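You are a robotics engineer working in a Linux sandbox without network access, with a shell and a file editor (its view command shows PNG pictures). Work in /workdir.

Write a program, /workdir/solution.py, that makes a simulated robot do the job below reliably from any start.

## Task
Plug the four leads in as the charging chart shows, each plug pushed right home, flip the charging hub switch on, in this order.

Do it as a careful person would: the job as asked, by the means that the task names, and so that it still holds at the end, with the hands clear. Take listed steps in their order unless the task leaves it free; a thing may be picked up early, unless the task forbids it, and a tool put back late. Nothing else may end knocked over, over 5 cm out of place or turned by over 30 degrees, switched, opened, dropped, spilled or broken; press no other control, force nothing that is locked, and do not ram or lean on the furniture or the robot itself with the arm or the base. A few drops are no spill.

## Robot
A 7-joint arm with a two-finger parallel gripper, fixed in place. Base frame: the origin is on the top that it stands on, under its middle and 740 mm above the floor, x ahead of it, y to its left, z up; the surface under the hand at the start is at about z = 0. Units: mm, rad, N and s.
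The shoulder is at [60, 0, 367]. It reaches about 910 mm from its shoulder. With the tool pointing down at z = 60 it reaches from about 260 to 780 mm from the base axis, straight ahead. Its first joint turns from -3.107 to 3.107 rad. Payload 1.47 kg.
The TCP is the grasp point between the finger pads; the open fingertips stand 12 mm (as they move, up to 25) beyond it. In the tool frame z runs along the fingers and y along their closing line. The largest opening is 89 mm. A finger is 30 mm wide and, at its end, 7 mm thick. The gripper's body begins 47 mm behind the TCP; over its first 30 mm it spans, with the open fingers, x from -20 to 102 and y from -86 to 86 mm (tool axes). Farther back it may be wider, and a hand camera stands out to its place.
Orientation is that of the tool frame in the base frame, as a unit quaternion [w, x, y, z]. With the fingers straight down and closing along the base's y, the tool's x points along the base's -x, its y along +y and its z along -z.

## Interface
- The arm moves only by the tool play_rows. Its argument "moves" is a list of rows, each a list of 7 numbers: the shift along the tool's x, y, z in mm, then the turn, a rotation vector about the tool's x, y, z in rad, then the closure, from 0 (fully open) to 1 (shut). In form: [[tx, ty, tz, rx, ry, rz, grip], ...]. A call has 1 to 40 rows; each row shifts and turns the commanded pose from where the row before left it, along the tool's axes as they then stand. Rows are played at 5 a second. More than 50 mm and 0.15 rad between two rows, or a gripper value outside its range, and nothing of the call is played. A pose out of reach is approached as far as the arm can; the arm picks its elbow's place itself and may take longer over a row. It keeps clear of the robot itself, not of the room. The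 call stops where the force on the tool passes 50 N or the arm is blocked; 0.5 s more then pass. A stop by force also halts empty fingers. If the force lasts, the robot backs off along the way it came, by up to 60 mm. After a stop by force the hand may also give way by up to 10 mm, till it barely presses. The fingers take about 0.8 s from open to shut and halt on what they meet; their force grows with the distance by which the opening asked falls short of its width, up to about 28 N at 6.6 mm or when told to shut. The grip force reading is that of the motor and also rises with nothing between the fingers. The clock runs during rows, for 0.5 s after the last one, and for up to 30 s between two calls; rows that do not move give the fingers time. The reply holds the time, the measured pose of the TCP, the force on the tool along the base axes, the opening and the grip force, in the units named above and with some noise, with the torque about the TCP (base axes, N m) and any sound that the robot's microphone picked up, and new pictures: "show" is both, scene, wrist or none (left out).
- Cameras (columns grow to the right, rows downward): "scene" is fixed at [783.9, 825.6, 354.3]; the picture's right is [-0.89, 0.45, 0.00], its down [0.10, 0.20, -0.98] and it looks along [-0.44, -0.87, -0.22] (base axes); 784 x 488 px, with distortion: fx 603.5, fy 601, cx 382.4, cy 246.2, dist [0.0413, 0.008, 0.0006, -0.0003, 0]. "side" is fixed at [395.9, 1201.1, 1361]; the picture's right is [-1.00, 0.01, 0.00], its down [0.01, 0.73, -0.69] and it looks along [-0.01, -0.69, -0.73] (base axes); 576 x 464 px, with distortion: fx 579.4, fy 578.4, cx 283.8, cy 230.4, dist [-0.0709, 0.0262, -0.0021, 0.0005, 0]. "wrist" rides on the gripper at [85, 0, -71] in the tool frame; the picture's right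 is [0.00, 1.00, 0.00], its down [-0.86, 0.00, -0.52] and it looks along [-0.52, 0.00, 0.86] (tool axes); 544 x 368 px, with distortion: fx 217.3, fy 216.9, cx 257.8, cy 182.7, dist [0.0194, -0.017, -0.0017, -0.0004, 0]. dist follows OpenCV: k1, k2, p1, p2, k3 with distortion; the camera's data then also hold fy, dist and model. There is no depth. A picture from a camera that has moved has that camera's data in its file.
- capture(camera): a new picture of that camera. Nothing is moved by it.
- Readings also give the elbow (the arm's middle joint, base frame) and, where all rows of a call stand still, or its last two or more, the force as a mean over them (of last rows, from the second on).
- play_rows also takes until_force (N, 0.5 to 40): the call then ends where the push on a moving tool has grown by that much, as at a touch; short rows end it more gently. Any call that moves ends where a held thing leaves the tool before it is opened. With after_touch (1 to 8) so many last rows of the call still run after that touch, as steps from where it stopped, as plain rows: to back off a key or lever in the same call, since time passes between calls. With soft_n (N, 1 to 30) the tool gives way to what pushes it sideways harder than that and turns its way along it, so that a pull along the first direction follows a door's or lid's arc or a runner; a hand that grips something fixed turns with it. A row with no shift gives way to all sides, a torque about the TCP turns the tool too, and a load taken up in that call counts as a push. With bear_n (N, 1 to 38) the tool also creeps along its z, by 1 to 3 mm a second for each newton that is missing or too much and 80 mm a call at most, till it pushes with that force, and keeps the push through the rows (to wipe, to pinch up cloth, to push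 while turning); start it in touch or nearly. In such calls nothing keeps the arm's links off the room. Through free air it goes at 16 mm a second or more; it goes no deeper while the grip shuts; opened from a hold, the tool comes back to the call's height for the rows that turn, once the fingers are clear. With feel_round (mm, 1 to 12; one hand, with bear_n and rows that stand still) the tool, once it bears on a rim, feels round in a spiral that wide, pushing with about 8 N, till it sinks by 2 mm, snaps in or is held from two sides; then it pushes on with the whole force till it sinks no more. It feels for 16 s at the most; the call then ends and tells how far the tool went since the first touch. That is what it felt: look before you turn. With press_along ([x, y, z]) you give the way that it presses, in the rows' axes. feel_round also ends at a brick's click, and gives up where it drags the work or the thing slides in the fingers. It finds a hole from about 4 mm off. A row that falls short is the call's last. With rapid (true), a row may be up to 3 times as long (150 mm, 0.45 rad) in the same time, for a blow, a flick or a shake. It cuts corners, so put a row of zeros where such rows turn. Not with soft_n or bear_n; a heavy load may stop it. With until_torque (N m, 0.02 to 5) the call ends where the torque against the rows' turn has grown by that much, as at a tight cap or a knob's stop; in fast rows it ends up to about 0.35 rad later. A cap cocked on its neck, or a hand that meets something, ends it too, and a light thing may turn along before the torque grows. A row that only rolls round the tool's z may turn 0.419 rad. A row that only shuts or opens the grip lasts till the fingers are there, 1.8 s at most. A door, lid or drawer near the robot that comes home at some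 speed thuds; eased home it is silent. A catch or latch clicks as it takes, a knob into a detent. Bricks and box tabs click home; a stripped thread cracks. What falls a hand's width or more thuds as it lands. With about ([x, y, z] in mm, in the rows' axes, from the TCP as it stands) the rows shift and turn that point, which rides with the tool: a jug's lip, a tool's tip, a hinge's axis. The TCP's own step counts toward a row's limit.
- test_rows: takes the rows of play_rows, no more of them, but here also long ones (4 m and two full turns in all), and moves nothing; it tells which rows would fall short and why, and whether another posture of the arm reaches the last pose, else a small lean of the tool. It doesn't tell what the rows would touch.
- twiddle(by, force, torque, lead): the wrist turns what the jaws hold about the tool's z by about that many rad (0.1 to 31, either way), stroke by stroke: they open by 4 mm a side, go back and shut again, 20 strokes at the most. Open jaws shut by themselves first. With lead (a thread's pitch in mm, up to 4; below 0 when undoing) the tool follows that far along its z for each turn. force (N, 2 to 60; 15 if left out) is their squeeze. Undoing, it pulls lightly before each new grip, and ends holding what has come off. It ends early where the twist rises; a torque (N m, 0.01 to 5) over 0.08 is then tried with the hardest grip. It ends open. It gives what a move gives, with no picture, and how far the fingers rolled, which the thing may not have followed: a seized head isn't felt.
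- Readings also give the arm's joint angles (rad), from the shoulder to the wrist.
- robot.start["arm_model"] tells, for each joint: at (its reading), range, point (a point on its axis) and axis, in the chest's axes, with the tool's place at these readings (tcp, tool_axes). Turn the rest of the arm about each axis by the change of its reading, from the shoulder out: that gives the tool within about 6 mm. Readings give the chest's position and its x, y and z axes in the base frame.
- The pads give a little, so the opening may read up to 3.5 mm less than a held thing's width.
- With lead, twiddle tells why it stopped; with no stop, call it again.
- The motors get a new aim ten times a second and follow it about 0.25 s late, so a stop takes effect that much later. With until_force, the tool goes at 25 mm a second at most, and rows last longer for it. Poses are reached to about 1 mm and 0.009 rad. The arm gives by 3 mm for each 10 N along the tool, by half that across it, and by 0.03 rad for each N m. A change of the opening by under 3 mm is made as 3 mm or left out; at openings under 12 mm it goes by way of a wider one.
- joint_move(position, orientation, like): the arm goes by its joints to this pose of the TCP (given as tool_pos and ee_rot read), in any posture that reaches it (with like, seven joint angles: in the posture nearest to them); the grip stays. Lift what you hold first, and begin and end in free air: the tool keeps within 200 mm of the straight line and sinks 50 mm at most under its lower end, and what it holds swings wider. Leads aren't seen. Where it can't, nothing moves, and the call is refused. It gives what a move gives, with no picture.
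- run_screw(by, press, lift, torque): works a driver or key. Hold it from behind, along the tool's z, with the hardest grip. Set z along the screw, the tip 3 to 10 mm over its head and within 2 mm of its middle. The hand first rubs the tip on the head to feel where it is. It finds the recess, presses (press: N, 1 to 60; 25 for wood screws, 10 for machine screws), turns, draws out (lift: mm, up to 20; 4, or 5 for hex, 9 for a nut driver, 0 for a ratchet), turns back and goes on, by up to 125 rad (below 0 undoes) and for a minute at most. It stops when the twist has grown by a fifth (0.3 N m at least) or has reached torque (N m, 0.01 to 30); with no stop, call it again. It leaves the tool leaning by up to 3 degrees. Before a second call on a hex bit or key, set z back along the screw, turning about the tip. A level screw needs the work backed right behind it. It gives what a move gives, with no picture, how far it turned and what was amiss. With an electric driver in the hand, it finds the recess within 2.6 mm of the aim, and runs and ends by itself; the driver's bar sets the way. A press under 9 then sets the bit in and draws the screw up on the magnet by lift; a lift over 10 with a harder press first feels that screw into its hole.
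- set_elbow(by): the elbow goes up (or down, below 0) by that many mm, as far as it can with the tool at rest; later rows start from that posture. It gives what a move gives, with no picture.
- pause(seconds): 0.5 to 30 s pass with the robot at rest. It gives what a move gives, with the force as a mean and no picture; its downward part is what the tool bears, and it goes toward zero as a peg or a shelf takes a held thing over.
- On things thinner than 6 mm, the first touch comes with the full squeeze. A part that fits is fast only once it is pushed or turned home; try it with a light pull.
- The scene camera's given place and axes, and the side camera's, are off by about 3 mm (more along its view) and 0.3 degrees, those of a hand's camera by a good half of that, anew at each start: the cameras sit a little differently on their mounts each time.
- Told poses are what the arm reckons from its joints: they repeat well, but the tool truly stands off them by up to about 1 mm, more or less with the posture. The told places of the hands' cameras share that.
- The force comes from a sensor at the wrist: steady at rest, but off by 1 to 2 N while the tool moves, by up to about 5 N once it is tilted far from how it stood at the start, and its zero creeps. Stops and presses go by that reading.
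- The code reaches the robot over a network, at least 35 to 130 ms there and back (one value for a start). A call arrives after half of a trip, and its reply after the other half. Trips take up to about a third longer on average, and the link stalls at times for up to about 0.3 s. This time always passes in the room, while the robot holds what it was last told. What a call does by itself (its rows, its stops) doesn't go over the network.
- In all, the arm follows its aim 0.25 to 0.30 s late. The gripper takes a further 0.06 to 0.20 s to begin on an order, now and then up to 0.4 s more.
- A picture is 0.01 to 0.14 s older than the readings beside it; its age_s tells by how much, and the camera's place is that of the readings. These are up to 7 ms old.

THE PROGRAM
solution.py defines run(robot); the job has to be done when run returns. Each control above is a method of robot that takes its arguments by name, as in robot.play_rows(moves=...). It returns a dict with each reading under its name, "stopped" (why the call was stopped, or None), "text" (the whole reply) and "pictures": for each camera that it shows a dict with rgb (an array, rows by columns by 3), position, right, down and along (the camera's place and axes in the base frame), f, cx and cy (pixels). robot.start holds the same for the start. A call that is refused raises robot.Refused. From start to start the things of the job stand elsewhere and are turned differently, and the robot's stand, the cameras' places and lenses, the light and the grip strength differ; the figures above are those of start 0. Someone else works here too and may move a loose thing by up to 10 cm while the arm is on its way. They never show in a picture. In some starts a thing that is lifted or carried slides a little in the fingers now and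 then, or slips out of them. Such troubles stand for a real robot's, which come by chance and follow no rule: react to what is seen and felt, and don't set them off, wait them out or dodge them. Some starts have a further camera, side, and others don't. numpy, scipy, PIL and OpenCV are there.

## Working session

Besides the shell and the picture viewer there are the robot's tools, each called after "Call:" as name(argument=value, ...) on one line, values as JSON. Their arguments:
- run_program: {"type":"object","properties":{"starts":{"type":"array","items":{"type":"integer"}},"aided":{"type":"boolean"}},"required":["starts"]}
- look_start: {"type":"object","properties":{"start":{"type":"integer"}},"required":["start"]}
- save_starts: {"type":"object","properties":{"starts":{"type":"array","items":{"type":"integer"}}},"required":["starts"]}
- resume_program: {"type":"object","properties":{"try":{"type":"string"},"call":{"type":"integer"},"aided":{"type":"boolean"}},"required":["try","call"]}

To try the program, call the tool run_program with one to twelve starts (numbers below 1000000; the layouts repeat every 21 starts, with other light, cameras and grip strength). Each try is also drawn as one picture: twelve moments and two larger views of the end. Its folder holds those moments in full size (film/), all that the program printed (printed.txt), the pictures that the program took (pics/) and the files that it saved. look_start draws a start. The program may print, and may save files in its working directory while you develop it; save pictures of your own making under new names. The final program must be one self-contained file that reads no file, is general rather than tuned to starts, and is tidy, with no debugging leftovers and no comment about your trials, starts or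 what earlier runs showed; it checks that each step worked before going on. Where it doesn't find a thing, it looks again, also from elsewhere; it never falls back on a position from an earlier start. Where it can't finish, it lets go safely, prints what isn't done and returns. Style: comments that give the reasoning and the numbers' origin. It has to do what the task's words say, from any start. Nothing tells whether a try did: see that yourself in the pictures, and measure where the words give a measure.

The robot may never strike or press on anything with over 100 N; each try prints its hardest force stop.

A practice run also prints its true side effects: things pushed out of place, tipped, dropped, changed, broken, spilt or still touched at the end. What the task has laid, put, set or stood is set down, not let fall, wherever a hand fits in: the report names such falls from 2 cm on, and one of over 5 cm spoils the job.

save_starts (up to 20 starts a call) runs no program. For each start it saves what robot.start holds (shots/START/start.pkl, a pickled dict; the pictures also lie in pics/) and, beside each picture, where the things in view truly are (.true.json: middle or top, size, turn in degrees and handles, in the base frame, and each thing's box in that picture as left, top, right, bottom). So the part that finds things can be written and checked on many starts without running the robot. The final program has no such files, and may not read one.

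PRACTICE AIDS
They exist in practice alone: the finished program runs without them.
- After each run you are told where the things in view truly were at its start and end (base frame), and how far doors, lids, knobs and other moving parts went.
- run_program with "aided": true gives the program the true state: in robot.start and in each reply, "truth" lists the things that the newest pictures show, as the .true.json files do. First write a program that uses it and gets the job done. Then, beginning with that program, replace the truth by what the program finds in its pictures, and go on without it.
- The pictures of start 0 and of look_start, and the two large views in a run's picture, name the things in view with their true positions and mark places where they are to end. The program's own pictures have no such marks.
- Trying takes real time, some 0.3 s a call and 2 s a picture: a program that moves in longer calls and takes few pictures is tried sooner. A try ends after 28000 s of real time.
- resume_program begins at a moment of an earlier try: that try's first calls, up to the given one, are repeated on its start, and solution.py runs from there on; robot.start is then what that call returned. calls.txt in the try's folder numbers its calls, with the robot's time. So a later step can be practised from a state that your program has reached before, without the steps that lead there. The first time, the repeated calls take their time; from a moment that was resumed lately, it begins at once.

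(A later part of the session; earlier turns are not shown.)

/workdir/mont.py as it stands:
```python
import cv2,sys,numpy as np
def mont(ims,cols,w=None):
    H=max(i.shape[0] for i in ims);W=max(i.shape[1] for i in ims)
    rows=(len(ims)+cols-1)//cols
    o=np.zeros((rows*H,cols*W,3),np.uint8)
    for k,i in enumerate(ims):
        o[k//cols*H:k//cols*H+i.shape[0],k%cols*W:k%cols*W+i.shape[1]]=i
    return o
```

View /workdir/v/scene0.png

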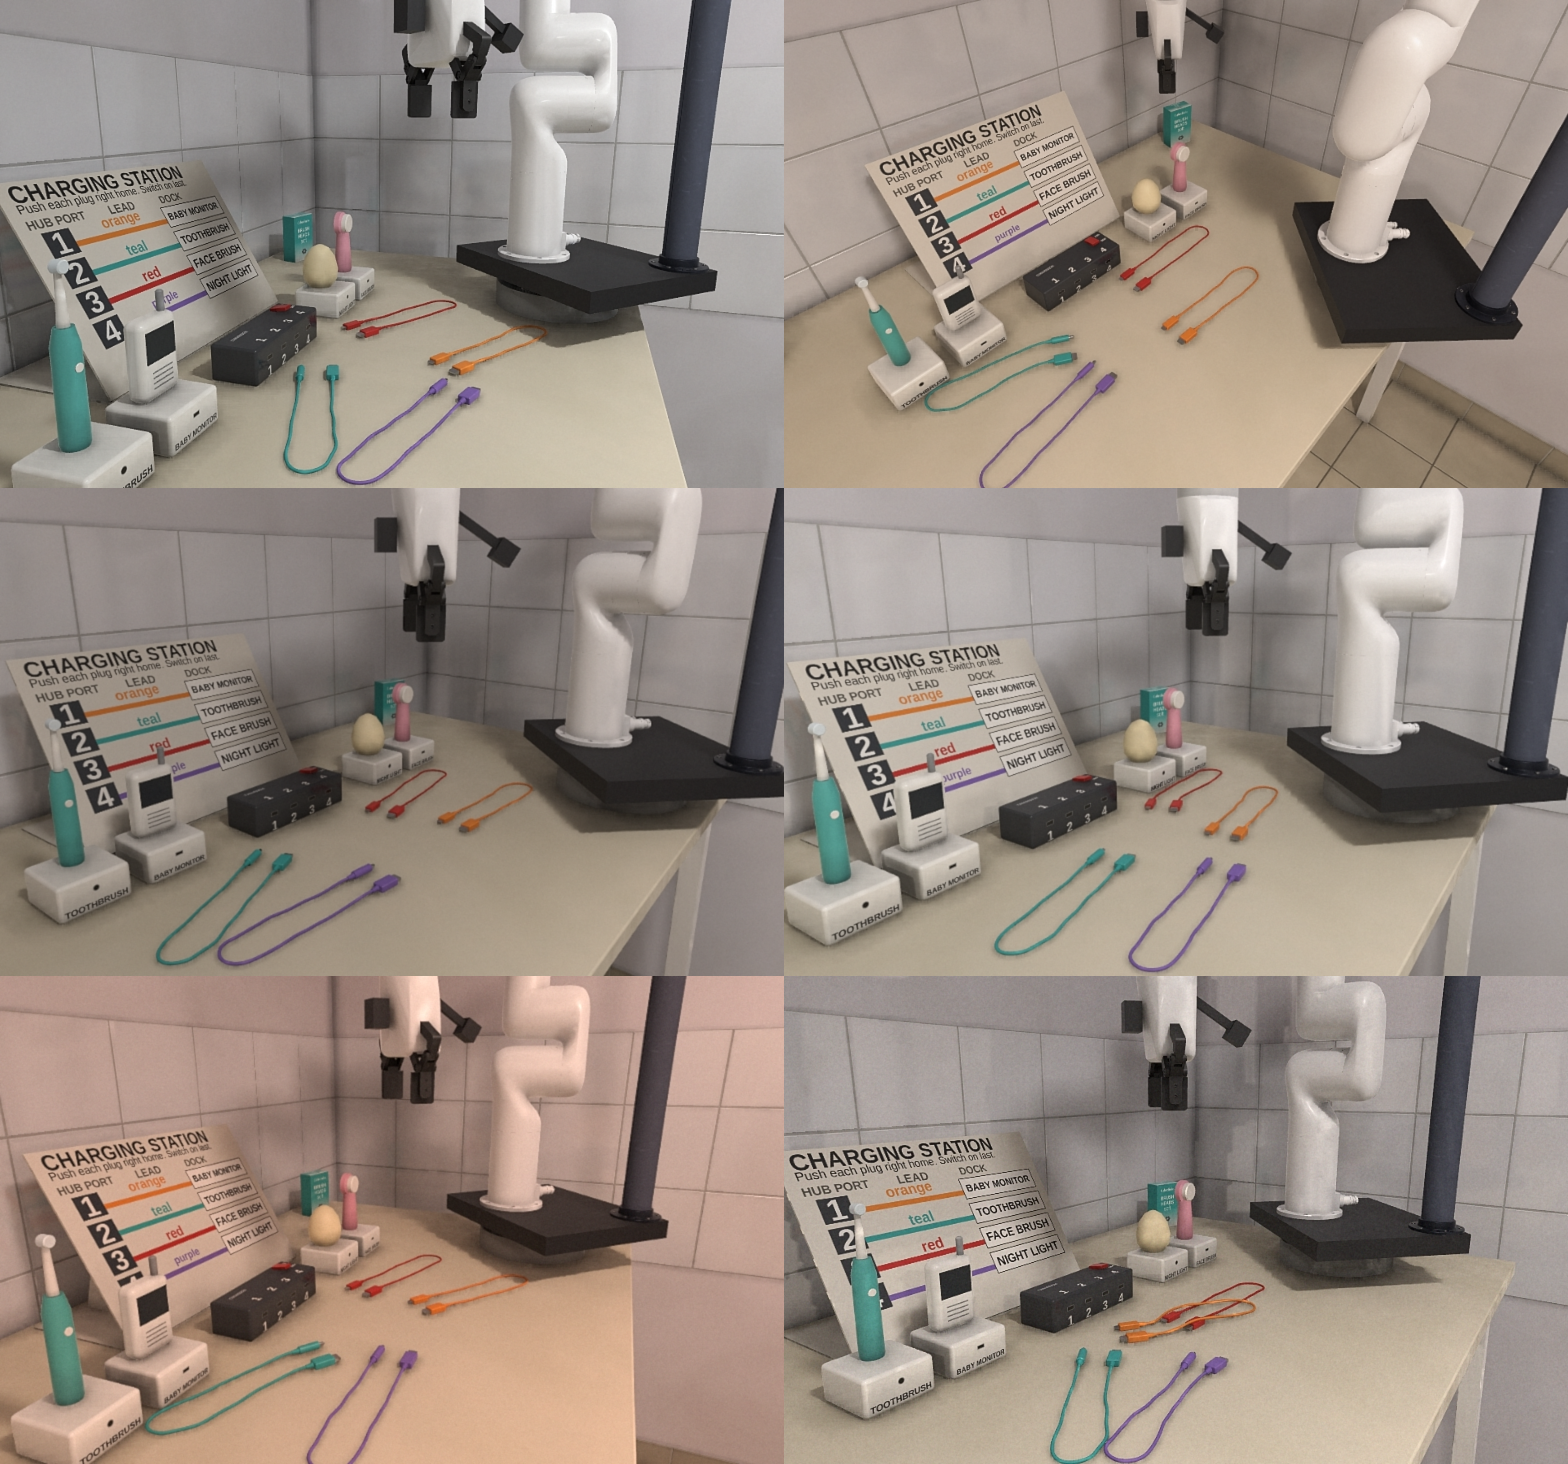

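View /workdir/v/scene1.png

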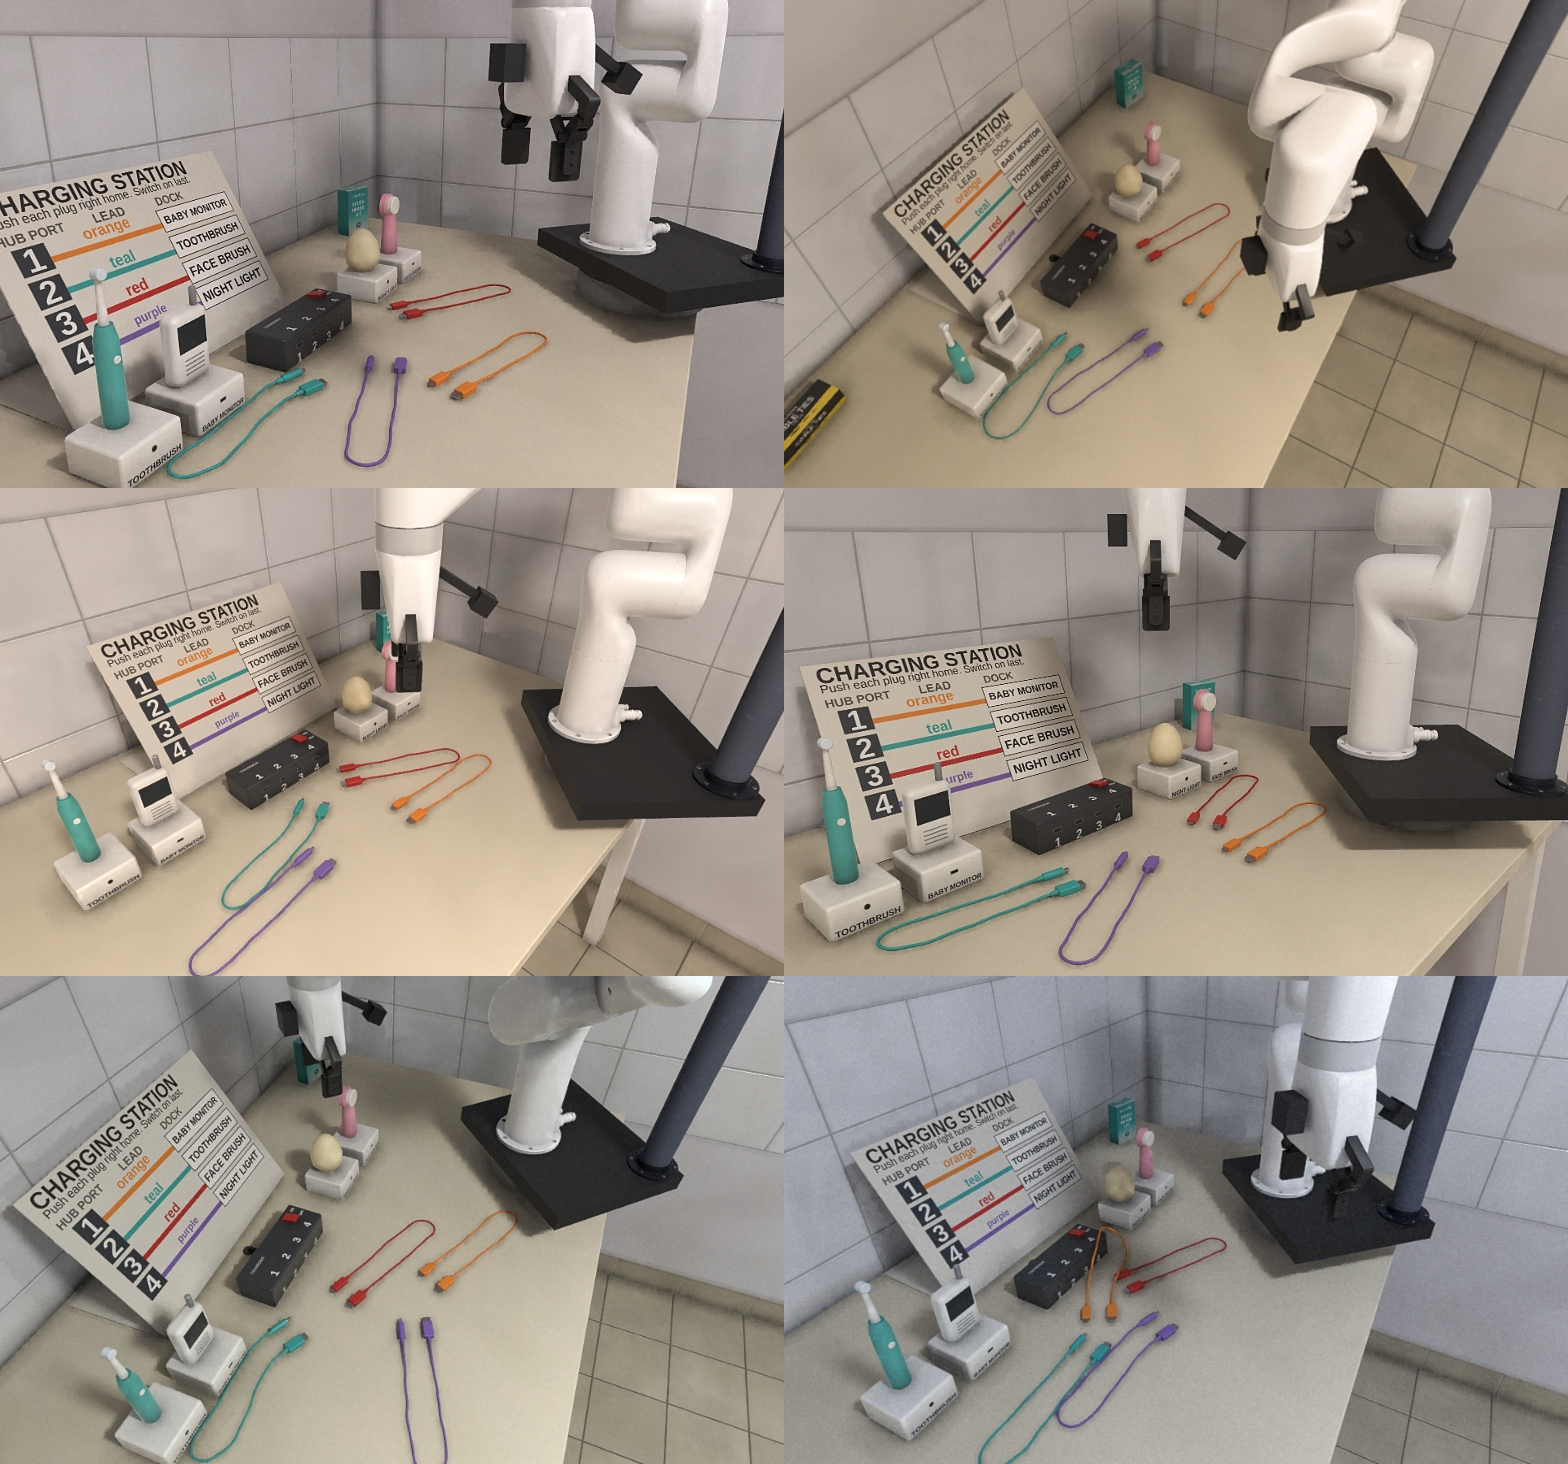

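View /workdir/v/wrist0.png

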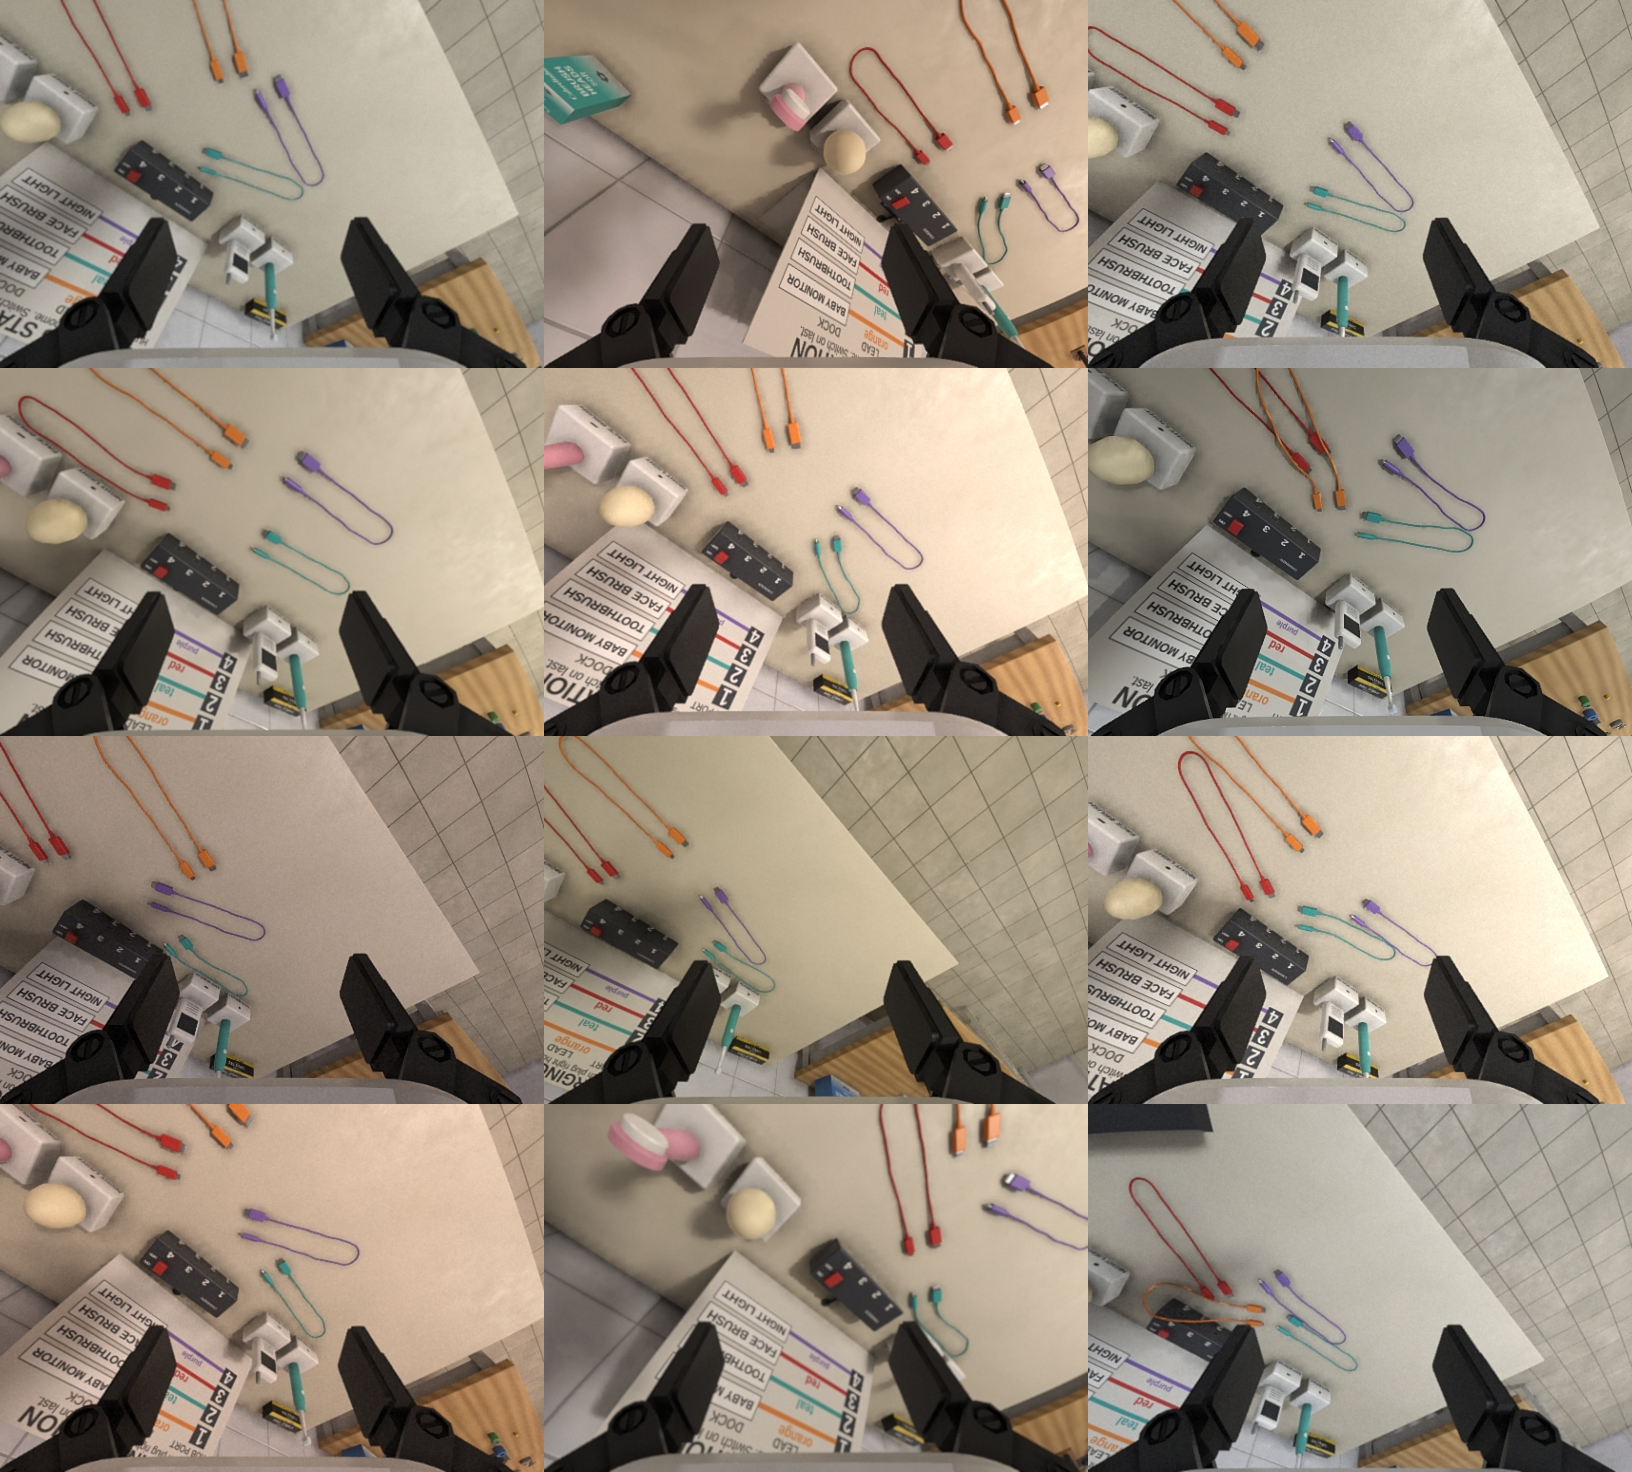

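```bash
cd /workdir; python3 -c "
from mont import *
ims=[cv2.imread(f'shots/{s}/pics/000_scene.png') for s in range(12,24)]
ims=[cv2.resize(i,None,fx=.67,fy=.67,interpolation=cv2.INTER_AREA) for i in ims]
cv2.imwrite(f'v/scene2.png',mont(ims,3))
import json,pickle,glob
for s in range(40):
    T={}
    for f in glob.glob(f'shots/{s}/pics/*.true.json'):
        for t in json.load(open(f))['things']: T[t['name']]=t
    d=pickle.load(open(f'shots/{s}/start.pkl','rb'))
    sw=T['charging hub switch']
    print(s,list(d['pictures']),d['tool_pos'],'sw',sw['centre'],sw['axis'],d['pictures']['scene']['position'],round(d['pictures']['wrist']['f']), d['chest position'])
    if s<22: print('    ',' '.join(f\"{n[0]}{n.split()[1][0]}({t['centre'][0]:.0f},{t['centre'][1]:.0f},{t['centre'][2]:.0f}|{t.get('yaw')},{t.get('tilt')})\" for n,t in sorted(T.items()) if 'plug' in n))
print(set(T))
"
```

```text
0 ['scene', 'wrist', 'side'] [392.9, 204.1, 361.5] sw [522.0, -41.0, 56.0] [-0.71, -0.71, 0.0] [783.9 825.6 354.3] 217 [0.1, 0.0, 367.2]
     on(338,133,5|-74.0,90) ow(327,176,5|-74.0,90) pr(390,211,6|119.0,90) pw(369,250,5|119.0,90) rn(395,-51,5|-74.0,90) rw(384,-8,5|-74.0,90) tr(538,94,6|157.0,90) tw(497,111,5|157.0,90)
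1 ['scene', 'wrist', 'side'] [398.3, -263.4, 320.7] sw [557.0, -76.0, 56.0] [-0.71, -0.71, 0.0] [443.2 748.5 731.4] 217 [0.1, -0.1, 367.1]
     on(405,103,5|-46.0,90) ow(375,136,5|-46.0,90) pr(553,204,6|141.0,90) pw(520,232,5|141.0,90) rn(486,-32,5|-43.0,90) rw(455,-1,5|-43.0,90) tr(603,135,6|102.0,90) tw(594,178,5|102.0,90)
2 ['scene', 'wrist', 'side'] [417.0, 276.8, 329.0] sw [557.0, -6.0, 56.0] [-0.71, -0.71, 0.0] [549.7 990.9 406.2] 217 [-0.2, -0.2, 367.0]
     on(338,99,5|-47.0,90) ow(309,131,5|-47.0,90) pr(489,261,6|130.0,90) pw(461,295,5|130.0,90) rn(451,40,5|-34.0,90) rw(415,66,5|-34.0,90) tr(635,205,6|157.0,90) tw(594,222,5|157.0,90)
3 ['scene', 'wrist', 'side'] [361.2, 141.6, 318.1] sw [522.0, -41.0, 56.0] [-0.71, -0.71, 0.0] [552.  936.2 377.2] 217 [-0.0, 0.0, 367.2]
     on(333,80,5|-35.0,90) ow(297,107,5|-35.0,90) pr(375,204,6|145.0,90) pw(339,229,5|145.0,90) rn(409,-41,5|-22.0,90) rw(369,-23,5|-22.0,90) tr(514,149,6|147.0,90) tw(477,173,5|147.0,90)
4 ['scene', 'wrist', 'side'] [405.7, 224.2, 347.2] sw [557.0, 65.0, 56.0] [-0.71, -0.71, 0.0] [742.1 953.8 389.7] 217 [-0.0, 0.0, 366.9]
     on(350,169,5|-79.0,90) ow(342,213,5|-79.0,90) pr(484,313,6|138.0,90) pw(451,342,5|138.0,90) rn(429,70,5|-61.0,90) rw(409,109,5|-61.0,90) tr(566,260,6|100.0,90) tw(558,303,5|100.0,90)
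5 ['scene', 'wrist', 'side'] [410.2, 329.4, 335.1] sw [487.0, 136.0, 56.0] [-0.71, -0.71, 0.0] [ 564.  1149.6  359.7] 217 [-0.1, -0.0, 367.0]
     on(454,276,5|-82.0,90) ow(449,320,5|-82.0,90) pr(396,410,6|148.0,90) pw(366,429,5|135.0,90) rn(386,252,5|-47.0,90) rw(357,285,5|-47.0,90) tr(530,372,6|169.0,90) tw(489,385,5|165.0,90)
6 ['scene', 'wrist', 'side'] [427.3, 320.7, 326.6] sw [593.0, -41.0, 56.0] [-0.71, -0.71, 0.0] [797.3 921.5 451. ] 217 [-0.0, -0.1, 367.1]
     on(473,186,5|-62.0,90) ow(453,226,5|-62.0,90) pr(552,118,6|155.0,90) pw(513,137,5|155.0,90) rn(440,-73,5|-77.0,90) rw(431,-30,5|-77.0,90) tr(665,117,6|116.0,90) tw(646,157,5|116.0,90)
7 ['scene', 'wrist', 'side'] [358.9, 395.2, 400.0] sw [557.0, -76.0, 56.0] [-0.71, -0.71, 0.0] [ 642.2  856.2 1124.8] 217 [-0.0, 0.2, 366.9]
     on(385,108,5|-52.0,90) ow(359,143,5|-52.0,90) pr(511,167,6|114.0,90) pw(493,207,5|114.0,90) rn(443,-66,5|-68.0,90) rw(428,-25,5|-68.0,90) tr(669,138,6|126.0,90) tw(643,174,5|126.0,90)
8 ['scene', 'wrist', 'side'] [407.7, 188.1, 332.5] sw [593.0, -41.0, 56.0] [-0.71, -0.71, 0.0] [460.1 803.5 656.4] 217 [-0.0, 0.0, 366.9]
     on(403,95,5|-49.0,90) ow(375,129,5|-49.0,90) pr(567,216,6|141.0,90) pw(533,244,5|141.0,90) rn(499,-10,5|-74.0,90) rw(488,33,5|-74.0,90) tr(586,100,6|165.0,90) tw(543,112,5|165.0,90)
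9 ['scene', 'wrist', 'side'] [427.6, 211.6, 352.0] sw [522.0, 30.0, 56.0] [-0.71, -0.71, 0.0] [ 438.9 1028.8  452.9] 217 [0.1, 0.1, 367.1]
     on(316,153,5|-42.0,90) ow(284,184,5|-42.0,90) pr(479,197,6|163.0,90) pw(437,210,5|163.0,90) rn(367,57,5|-20.0,90) rw(326,73,5|-20.0,90) tr(570,234,6|124.0,90) tw(546,270,5|124.0,90)
10 ['scene', 'wrist', 'side'] [459.5, -57.0, 309.1] sw [557.0, -6.0, 56.0] [-0.71, -0.71, 0.0] [675.8 691.4 807.5] 217 [-0.1, 0.1, 367.1]
     on(356,164,5|-69.0,90) ow(342,206,5|-69.0,90) pr(454,264,6|161.0,90) pw(413,279,5|161.0,90) rn(515,134,5|-65.0,90) rw(498,174,5|-65.0,90) tr(639,176,6|110.0,90) tw(624,217,5|110.0,90)
11 ['scene', 'wrist', 'side'] [243.3, 380.6, 331.1] sw [487.0, -6.0, 56.0] [-0.71, -0.71, 0.0] [558.4 844.2 642.6] 217 [0.1, 0.1, 367.1]
     on(500,163,5|-12.0,90) ow(458,174,5|-12.0,90) pr(403,210,6|117.0,90) pw(383,249,5|117.0,90) rn(416,81,5|-71.0,90) rw(403,123,5|-71.0,90) tr(526,230,6|135.0,90) tw(495,262,5|135.0,90)
12 ['scene', 'wrist', 'side'] [178.8, 325.2, 388.0] sw [522.0, 100.0, 56.0] [-0.71, -0.71, 0.0] [ 843.4 1408.1 1192.6] 217 [0.1, 0.1, 366.9]
     on(380,300,5|-43.0,90) ow(348,331,5|-43.0,90) pr(463,395,6|148.0,90) pw(426,418,5|148.0,90) rn(412,179,5|-51.0,90) rw(385,213,5|-51.0,90) tr(543,297,6|152.0,90) tw(505,318,5|152.0,90)
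13 ['scene', 'wrist', 'side'] [418.6, 331.3, 379.9] sw [557.0, -76.0, 56.0] [-0.71, -0.71, 0.0] [547.3 903.3 482.7] 217 [-0.2, -0.1, 367.0]
     on(391,86,5|-22.0,90) ow(351,103,5|-22.0,90) pr(452,181,6|103.0,90) pw(439,226,5|104.0,90) rn(460,-39,5|-21.0,90) rw(419,-22,5|-21.0,90) tr(574,55,6|150.0,90) tw(537,79,5|150.0,90)
14 ['scene', 'wrist', 'side'] [300.2, -282.0, 348.7] sw [522.0, -112.0, 56.0] [-0.71, -0.71, 0.0] [392.9 819.1 521.1] 217 [0.2, -0.1, 367.0]
     on(311,18,5|-39.0,90) ow(278,47,5|-39.0,90) pr(426,86,6|110.0,90) pw(411,127,5|110.0,90) rn(476,-35,5|-18.0,90) rw(434,-20,5|-18.0,90) tr(534,63,6|111.0,90) tw(518,104,5|111.0,90)
15 ['scene', 'wrist', 'side'] [467.4, 58.0, 315.9] sw [522.0, -41.0, 56.0] [-0.71, -0.71, 0.0] [518.  639.3 874.6] 217 [0.0, -0.0, 367.2]
     on(487,153,5|-42.0,90) ow(455,183,5|-42.0,90) pr(502,249,6|124.0,90) pw(478,286,5|124.0,90) rn(443,32,5|-61.0,90) rw(422,71,5|-61.0,90) tr(589,191,6|131.0,90) tw(560,225,5|131.0,90)
16 ['scene', 'wrist', 'side'] [472.5, 139.3, 355.7] sw [522.0, -41.0, 56.0] [-0.71, -0.71, 0.0] [ 573.1  924.1 1107.6] 217 [0.0, -0.2, 367.0]
     on(299,40,5|-28.0,90) ow(260,61,5|-28.0,90) pr(442,234,6|140.0,90) pw(409,263,5|140.0,90) rn(447,87,5|-22.0,90) rw(407,105,5|-22.0,90) tr(642,176,6|134.0,90) tw(612,208,5|134.0,90)
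17 ['scene', 'wrist', 'side'] [401.2, -235.1, 375.7] sw [522.0, -41.0, 56.0] [-0.71, -0.71, 0.0] [786.  825.1 457.4] 217 [-0.0, -0.1, 367.1]
     on(311,79,5|-36.0,90) ow(276,105,5|-36.0,90) pr(452,205,6|115.0,90) pw(436,250,5|123.0,90) rn(368,-65,5|-55.0,90) rw(344,-28,5|-55.0,90) tr(542,171,6|150.0,90) tw(491,183,5|149.0,89)
18 ['scene', 'wrist', 'side'] [452.1, -100.1, 335.2] sw [522.0, -41.0, 56.0] [-0.71, -0.71, 0.0] [793.8 792.1 465.2] 217 [-0.1, 0.1, 366.9]
     on(344,106,5|-23.0,90) ow(302,119,5|-20.0,90) pr(416,200,6|130.0,90) pw(388,234,5|130.0,90) rn(424,30,5|-47.0,90) rw(405,68,5|-41.0,90) tr(496,70,6|121.0,90) tw(473,108,5|121.0,90)
19 ['scene', 'wrist', 'side'] [403.1, -35.8, 347.1] sw [487.0, -6.0, 56.0] [-0.71, -0.71, 0.0] [416.4 994.1 362.2] 217 [0.1, 0.1, 366.8]
     on(460,163,5|-21.0,90) ow(420,180,5|-21.0,90) pr(352,254,6|164.0,90) pw(310,266,5|164.0,90) rn(329,47,5|-16.0,90) rw(287,60,5|-16.0,90) tr(589,208,6|131.0,90) tw(560,241,5|131.0,90)
20 ['scene', 'wrist', 'side'] [372.0, 121.4, 380.8] sw [487.0, 65.0, 56.0] [-0.71, -0.71, 0.0] [ 545.6 1008.9  405.9] 217 [0.0, 0.1, 367.1]
     on(292,246,5|-46.0,90) ow(261,276,5|-42.0,90) pr(356,293,6|141.0,90) pw(322,321,5|141.0,90) rn(382,134,5|-82.0,90) rw(380,178,5|-75.0,90) tr(549,257,6|170.0,90) tw(506,265,5|170.0,90)
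21 ['scene', 'wrist', 'side'] [361.2, 151.5, 397.5] sw [522.0, -41.0, 56.0] [-0.71, -0.71, 0.0] [730.5 855.8 334.4] 217 [-0.1, 0.1, 367.0]
     on(338,133,5|-74.0,90) ow(327,175,5|-74.0,90) pr(390,211,6|119.0,90) pw(369,250,5|119.0,90) rn(395,-51,5|-74.0,90) rw(384,-8,5|-74.0,90) tr(538,94,6|157.0,90) tw(497,111,5|157.0,90)
22 ['scene', 'wrist', 'side'] [481.3, 85.4, 318.3] sw [557.0, -76.0, 56.0] [-0.71, -0.71, 0.0] [596.4 537.8 902.7] 217 [-0.1, -0.1, 366.9]
23 ['scene', 'wrist', 'side'] [445.2, 295.2, 335.5] sw [557.0, -6.0, 56.0] [-0.71, -0.71, 0.0] [816.7 910.6 377.2] 217 [0.0, 0.1, 366.9]
24 ['scene', 'wrist', 'side'] [526.5, 6.6, 343.0] sw [522.0, -41.0, 56.0] [-0.71, -0.71, 0.0] [566.5 808.1 679.4] 217 [0.1, -0.1, 366.9]
25 ['scene', 'wrist', 'side'] [300.8, 249.0, 316.3] sw [557.0, 65.0, 56.0] [-0.71, -0.71, 0.0] [610.9 885.4 657.4] 217 [0.1, -0.1, 366.9]
26 ['scene', 'wrist', 'side'] [239.4, 364.1, 373.2] sw [487.0, 136.0, 56.0] [-0.71, -0.71, 0.0] [ 695.1 1099.7  389.7] 217 [-0.2, -0.2, 367.2]
27 ['scene', 'wrist', 'side'] [376.1, 108.1, 407.9] sw [593.0, -41.0, 56.0] [-0.71, -0.71, 0.0] [965.2 852.7 360.6] 217 [-0.1, 0.0, 367.0]
28 ['scene', 'wrist', 'side'] [376.7, 108.1, 417.3] sw [557.0, -76.0, 56.0] [-0.71, -0.71, 0.0] [413.9 773.3 730.5] 217 [0.1, 0.1, 367.1]
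29 ['scene', 'wrist', 'side'] [418.1, 92.4, 365.4] sw [593.0, -41.0, 56.0] [-0.71, -0.71, 0.0] [650.1 609.3 839.5] 217 [-0.0, -0.1, 367.0]
30 ['scene', 'wrist', 'side'] [455.3, 84.0, 323.8] sw [522.0, 30.0, 56.0] [-0.71, -0.71, 0.0] [786.4 952.6 375.1] 217 [0.1, 0.1, 367.1]
31 ['scene', 'wrist', 'side'] [458.6, -61.1, 368.4] sw [557.0, -6.0, 56.0] [-0.71, -0.71, 0.0] [809.  884.7 357.9] 217 [0.1, -0.2, 366.7]
32 ['scene', 'wrist', 'side'] [367.1, 387.7, 396.9] sw [487.0, -6.0, 56.0] [-0.71, -0.71, 0.0] [ 755.3 1070.2  856. ] 217 [-0.0, 0.1, 367.0]
33 ['scene', 'wrist', 'side'] [457.2, -73.0, 334.5] sw [522.0, 100.0, 56.0] [-0.71, -0.71, 0.0] [ 597.8 1033.7 1075.4] 217 [-0.1, 0.1, 367.0]
34 ['scene', 'wrist', 'side'] [438.4, -149.4, 338.3] sw [557.0, -76.0, 56.0] [-0.71, -0.71, 0.0] [725.4 856.4 478.8] 217 [0.1, -0.0, 366.9]
35 ['scene', 'wrist', 'side'] [452.4, -96.7, 365.3] sw [522.0, -112.0, 56.0] [-0.71, -0.71, 0.0] [878.8 686.8 398.4] 217 [-0.1, -0.1, 366.9]
36 ['scene', 'wrist', 'side'] [507.1, -21.1, 354.4] sw [522.0, -41.0, 56.0] [-0.71, -0.71, 0.0] [478.6 697.6 830.7] 217 [-0.3, -0.1, 367.0]
37 ['scene', 'wrist', 'side'] [377.2, 356.7, 377.8] sw [522.0, -41.0, 56.0] [-0.71, -0.71, 0.0] [672.4 935.8 336.3] 217 [-0.1, -0.0, 366.9]
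38 ['scene', 'wrist', 'side'] [345.5, 128.1, 419.1] sw [522.0, -41.0, 56.0] [-0.71, -0.71, 0.0] [763.6 857.9 382.1] 217 [0.1, 0.1, 366.9]
39 ['scene', 'wrist', 'side'] [437.2, 296.1, 392.4] sw [522.0, -41.0, 56.0] [-0.71, -0.71, 0.0] [373.7 840.1 616.8] 217 [-0.0, -0.1, 367.0]
{'purple lead', 'red narrow plug', 'charging hub switch', 'orange wide plug', 'purple round plug', 'red wide plug', 'purple wide plug', 'teal wide plug', 'orange lead', 'teal lead', 'orange narrow plug', 'red lead', 'teal round plug'}
```

View /workdir/v/scene2.png

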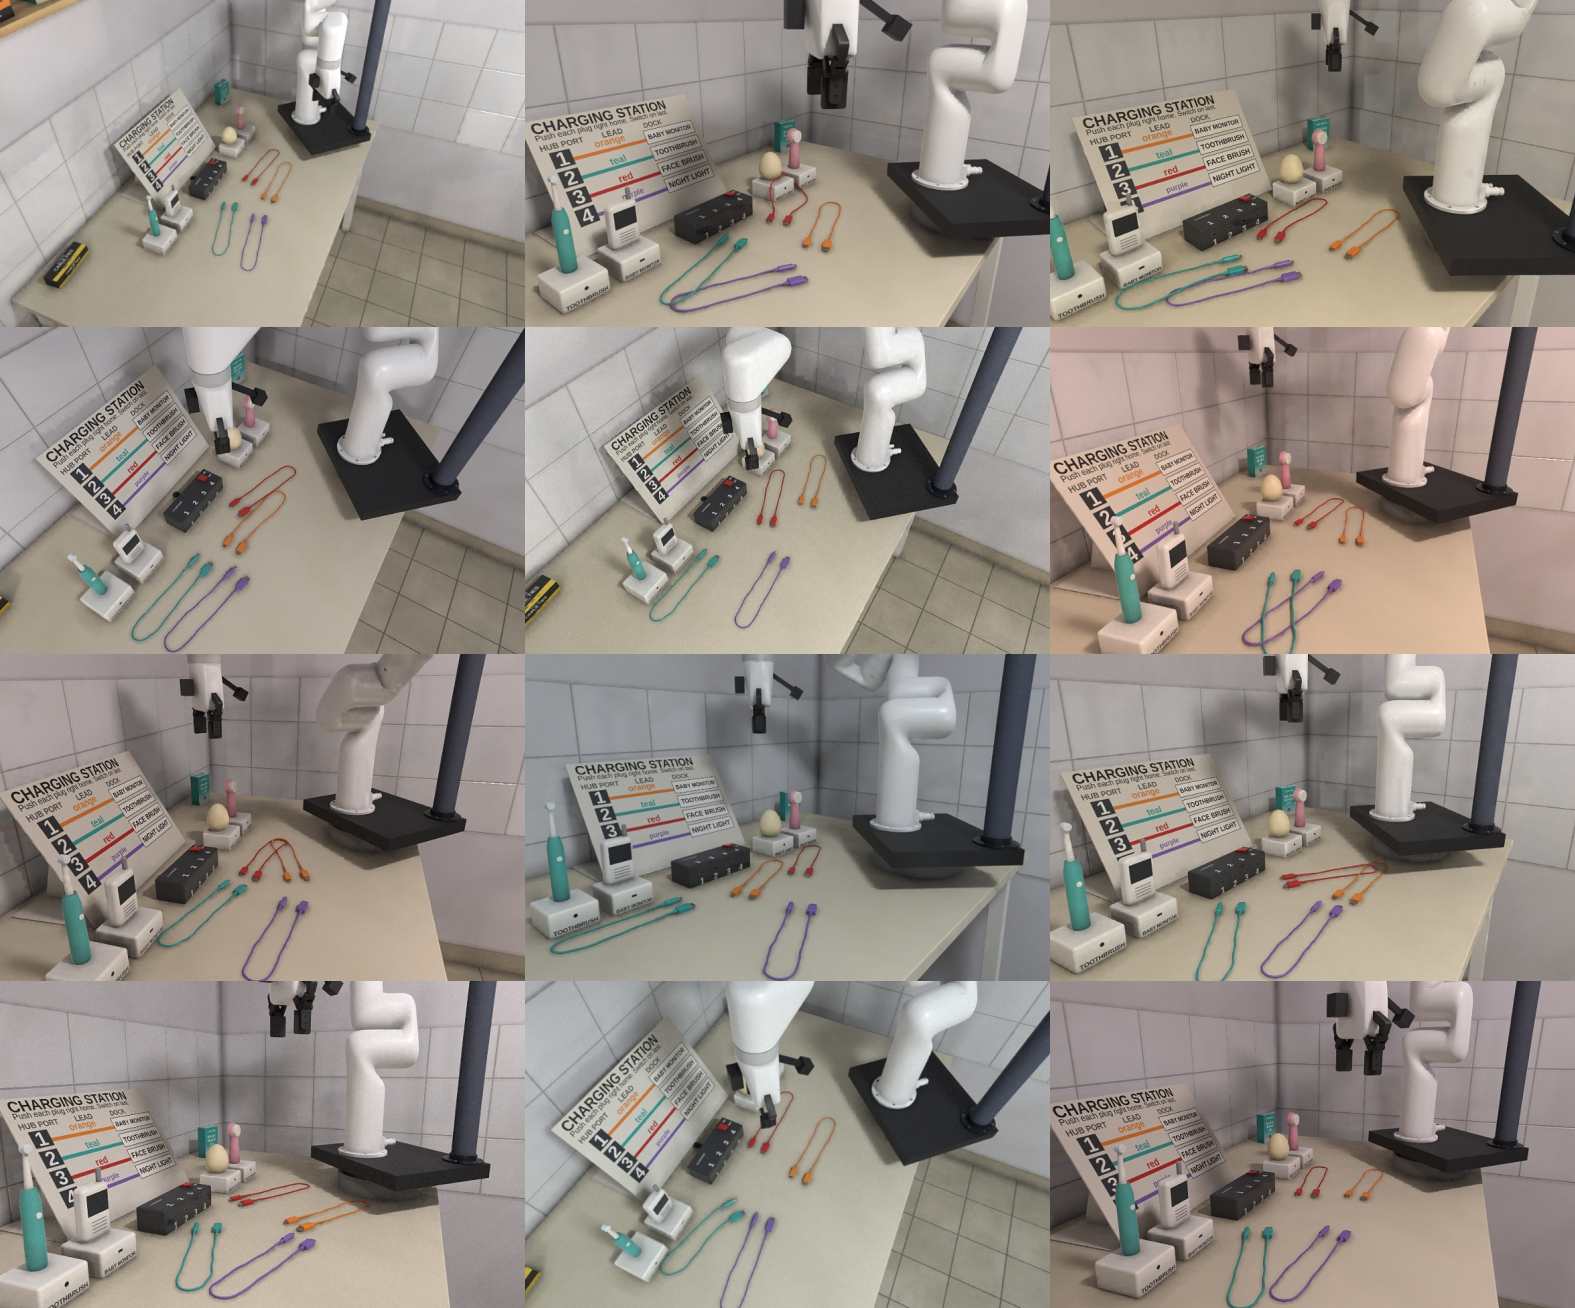

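```bash
cd /workdir; cat > lib0.py <<'E'
import numpy as np, cv2, pickle, time
from scipy.spatial.transform import Rotation as Rot

def rot_of(q): return Rot.from_quat([q[1],q[2],q[3],q[0]]).as_matrix()
def down(yaw,pitch=0.0):
    """tool pointing down, -x of the tool along yaw; pitch>0 leans the fingers forward"""
    R0=np.array([[-1.,0,0],[0,1,0],[0,0,-1]])
    return Rot.from_euler('z',yaw).as_matrix()@Rot.from_euler('y',-pitch).as_matrix()@R0
class Arm:
    def __init__(s,robot):
        s.r=robot; s.take(robot.start); s.grip=0.0; s.log=[]
    def take(s,rep):
        s.rep=rep; s.p=np.array(rep['tool_pos'],float); s.R=rot_of(rep['ee_rot']); return rep
    def rows(s,p,R,step=40,turn=0.12,p0=None,R0=None,grip=None):
        p0=s.p if p0 is None else p0; R0=s.R if R0 is None else R0
        g=s.grip if grip is None else grip
        rv=Rot.from_matrix(R0.T@R).as_rotvec(); d=np.array(p)-p0
        n=int(max(1,np.ceil(np.linalg.norm(d)/step),np.ceil(np.linalg.norm(rv)/turn)))
        out=[];Rk=R0
        for k in range(n):
            out.append([*map(float,Rk.T@d/n),*map(float,rv/n),g]); Rk=Rk@Rot.from_rotvec(rv/n).as_matrix()
        return out
    def play(s,rows,**k):
        s.take(s.r.play_rows(moves=rows,**k))
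        if s.rep['stopped']: print('STOP',s.rep['stopped'])
        return s.rep
    def go(s,p,R,step=40,turn=0.12,**k):
        s.play(s.rows(p,R,step,turn),**k)
        print('go',np.round(p,1),'err',np.round(s.p-p,2),np.round(Rot.from_matrix(R.T@s.R).as_rotvec(),4),s.rep['joint angles'],'t',s.rep['time_s'],'F',s.rep['force'])
        return s.rep
    def hand(s,g,n=5,**k):
        s.grip=g; return s.play([[0,0,0,0,0,0,g]]*n,**k)
    def snap(s,name,cam='wrist'):
        r=s.r.capture(camera=cam); pic=r['pictures'][cam]
        s.log.append((name,pic,s.p.copy(),s.R.copy(),r.get('truth'),s.rep['finger_gap']))
        pickle.dump(s.log,open('log.pkl','wb'))
        return pic
def truth(rep,name):
    t=rep['truth']; t=t['things'] if isinstance(t,dict) else t
    for x in t:
        if x['name']==name: return x
E
cat > t1.py <<'E'
def run(robot):
    a=Arm(robot)
    print(robot.start['truth'])
    sw=np.array(truth(robot.start,'charging hub switch')['centre']); sw[2]=0
    U=np.array([.7071,.7071,0]);N=np.array([-.7071,.7071,0]);Z=np.array([0,0,1.])
    Y=-np.pi/4
    a.go(sw+50*U+150*N+200*Z,down(Y)); a.snap('hub_hi')
    print(a.rep['text'])
    r=robot.capture(camera='wrist'); print(r.keys(), r['text'])
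    a.go(sw+50*U+100*N+60*Z,down(Y)); a.snap('hub_lo')
    a.go(sw+50*U+100*N+60*Z,down(Y,0.6)); a.snap('hub_lo_t')
    a.go(sw+50*U+100*N+60*Z,down(Y))
    for u in (220,320,-110,-200):
        a.go(a.p*[1,1,0]+100*Z+10*N,down(Y))
        a.go(sw+u*U+150*N+100*Z,down(Y)); a.snap(f'd{u}hi')
        a.go(sw+u*U+120*N+50*Z,down(Y)); a.snap(f'd{u}lo')
    a.go(sw+50*U+150*N+150*Z,down(Y))
    for name in ('orange wide plug','red narrow plug'):
        t=truth(robot.start,name); c=np.array(t['centre'])
        for yaw in (0,20,40,60,80):
            rows=a.rows(c+[0,0,25],down(np.radians(yaw)),step=200,turn=.5)
            print(name,yaw,robot.test_rows(moves=rows)['text'])
    t=truth(robot.start,'teal wide plug'); c=np.array(t['centre']); y=np.radians(t['yaw']+90)
    D=np.array([np.cos(y),np.sin(y),0])
    a.go(c+30*D+[0,0,100],down(y)); a.snap('tw_hi')
    t=truth(robot.start,'purple wide plug'); c=np.array(t['centre']); y=np.radians(t['yaw']+90)
    D=np.array([np.cos(y),np.sin(y),0])
    a.go(c+[0,0,100],down(y))
    a.go(c+[0,0,30],down(y)); a.snap('pw_lo')
    a.go(c+60*D+[0,0,25],down(y)); a.snap('pw_lo2')
    t=truth(robot.start,'orange wide plug'); c=np.array(t['centre']); y=np.radians(t['yaw']-90)
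    D=np.array([np.cos(y),np.sin(y),0])
    a.go(c+[0,0,100],down(y))
    a.go(c+30*D+[0,0,25],down(y)); a.snap('ow_front')
    a.go(c+0*D+[0,0,25],down(y)); a.snap('ow_front2')
    a.go(c+[0,0,100],down(y))
    a.hand(1.0); print(a.rep['text']); a.snap('shut'); a.snap('shut_s','scene')
    a.go(np.array([450,320,60.]),down(y))
    for g in (1.0,0.85,0.7,0.5,0.0):
        a.hand(g); a.go(np.array([450,320,30.]),down(y))
        a.go(np.array([450,320,0.]),down(y),step=3,until_force=3); print(g,a.rep['text'])
        a.go(np.array([450,320,40.]),down(y))
    a.go(np.array([450,320,140.]),down(y))
E
sed -i 's/450,320/400,380/g' t1.py
cat lib0.py t1.py > solution.py
```

```text
(no output)
```

Call:
run_program(starts=[0], aided=true)

```text
start 0: the program ran to its end; ended at 69 s after 77 calls; force stops 0; side effects: none; picture: runs/003_start0/film.png
truly, at the start (base frame, mm): teal lead middle [567.0, 221.0, 2.0]; teal wide plug middle [497.0, 111.0, 5.0], turned 157.0 degrees; teal round plug middle [538.0, 94.0, 6.0], turned 157.0 degrees; orange lead middle [209.0, 119.0, 2.0]; orange wide plug middle [327.0, 176.0, 5.0], turned -74.0 degrees; orange narrow plug middle [338.0, 133.0, 5.0], turned -74.0 degrees; purple lead middle [492.0, 293.0, 2.0]; purple wide plug middle [369.0, 250.0, 5.0], turned 119.0 degrees; purple round plug middle [390.0, 211.0, 6.0], turned 119.0 degrees; red lead middle [267.0, -65.0, 2.0]; red wide plug middle [384.0, -8.0, 5.0], turned -74.0 degrees; red narrow plug middle [395.0, -51.0, 5.0], turned -74.0 degrees; charging hub switch middle [522.0, -41.0, 56.0], turned to -0.0 degrees (shut 0.0, open 20.0)
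truly, at the end (base frame, mm): teal lead middle [567.0, 221.0, 2.0]; teal wide plug middle [497.0, 111.0, 5.0], turned 157.0 degrees; teal round plug middle [538.0, 94.0, 6.0], turned 157.0 degrees; orange lead middle [209.0, 119.0, 2.0]; orange wide plug middle [327.0, 176.0, 5.0], turned -74.0 degrees; orange narrow plug middle [338.0, 133.0, 5.0], turned -74.0 degrees; purple lead middle [492.0, 293.0, 2.0]; purple wide plug middle [369.0, 250.0, 5.0], turned 119.0 degrees; purple round plug middle [390.0, 211.0, 6.0], turned 119.0 degrees; red lead middle [267.0, -65.0, 2.0]; red wide plug middle [384.0, -8.0, 5.0], turned -74.0 degrees; red narrow plug middle [395.0, -51.0, 5.0], turned -74.0 degrees; charging hub switch middle [522.0, -41.0, 56.0], turned to -0.0 degrees (shut 0.0, open 20.0)
truly, parts that move: charging hub switch turns from 0 (shut) to 20 (open) degrees: -0 at the start, -0 to -0 on the way, -0 at the end
2, 0.682, -0.251, 2.044, 0.365, 0.459, 0.309] t 56.4 F [0.2, 0.1, -0.2]
go [400. 380.  30.] err [ 0.8 -0.5 -0.7] [0.     0.     0.0022] [1.1, 0.712, -0.239, 2.03, 0.372, 0.44, 0.302] t 59.2 F [0.2, 0.2, -0.1]
STOP stopped in row 4: the force on the tool changed by as much as was asked; the commanded pose now lies on the row's line, as far along as the tool got
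go [400. 380.   0.] err [ 0.7  0.  24.6] [0.     0.     0.0022] [1.094, 0.724, -0.232, 2.025, 0.375, 0.433, 0.3] t 60.5 F [-0.3, 0.2, 0.6]
0.5 time_s: 60.5
tool_pos: [400.7, 380.0, 24.6]
ee_rot: [0.0, 0.99, 0.138, 0.0]
force: [-0.3, 0.2, 0.6]
wrist_torque: [-0.03, -0.02, 0.0]
finger_gap: 44.0
grip_force: 0.1
joint angles: [1.094, 0.724, -0.232, 2.025, 0.375, 0.433, 0.3]
elbow: [177.1, 200.9, 552.0]
joints allow a turn about the tool's z of: [3.142, -4.363]
chest position: [0.1, 0.0, 367.2]
chest axes: [[1.0, 0.0, 0.0], [0.0, 1.0, 0.0], [0.0, 0.0, 1.0]]
stopped in row 4: the force on the tool changed by as much as was asked; the commanded pose now lies on the row's line, as far along as the tool got
go [400. 380.  40.] err [-0.8 -0.3 -0.1] [ 0.      0.     -0.0057] [1.107, 0.682, -0.246, 2.044, 0.358, 0.456, 0.305] t 61.3 F [0.1, 0.5, -0.1]
go [400. 380.  30.] err [0.  0.5 0.2] [0.     0.     0.0045] [1.098, 0.709, -0.236, 2.032, 0.367, 0.44, 0.307] t 64.3 F [0.0, -0.1, 0.1]
STOP stopped in row 8: the force on the tool changed by as much as was asked; the commanded pose now lies on the row's line, as far along as the tool got
go [400. 380.   0.] err [ 0.9  0.1 13.3] [0.     0.     0.0045] [1.08, 0.754, -0.216, 2.014, 0.377, 0.41, 0.298] t 66.5 F [0.0, 0.0, 0.7]
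0.0 time_s: 66.5
tool_pos: [400.9, 380.1, 13.3]
ee_rot: [0.0, 0.991, 0.137, 0.0]
force: [0.0, 0.0, 0.7]
wrist_torque: [-0.03, 0.01, -0.02]
finger_gap: 88.8
grip_force: 0.3
joint angles: [1.08, 0.754, -0.216, 2.014, 0.377, 0.41, 0.298]
elbow: [181.9, 204.9, 545.0]
joints allow a turn about the tool's z of: [3.142, -4.363]
chest position: [0.1, 0.0, 367.2]
chest axes: [[1.0, 0.0, 0.0], [0.0, 1.0, 0.0], [0.0, 0.0, 1.0]]
stopped in row 8: the force on the tool changed by as much as was asked; the commanded pose now lies on the row's line, as far along as the tool got
go [400. 380.  40.] err [-1.2  0.  -0.5] [ 0.      0.     -0.0057] [1.103, 0.682, -0.241, 2.046, 0.351, 0.452, 0.311] t 67.3 F [0.4, 0.3, -0.1]
go [400. 380. 140.] err [ 0.4 -0.9  0.1] [-0.0003  0.002  -0.0057] [1.168, 0.438, -0.335, 2.079, 0.23, 0.658, 0.394] t 68.5 F [0.4, 0.2, 0.0]
```

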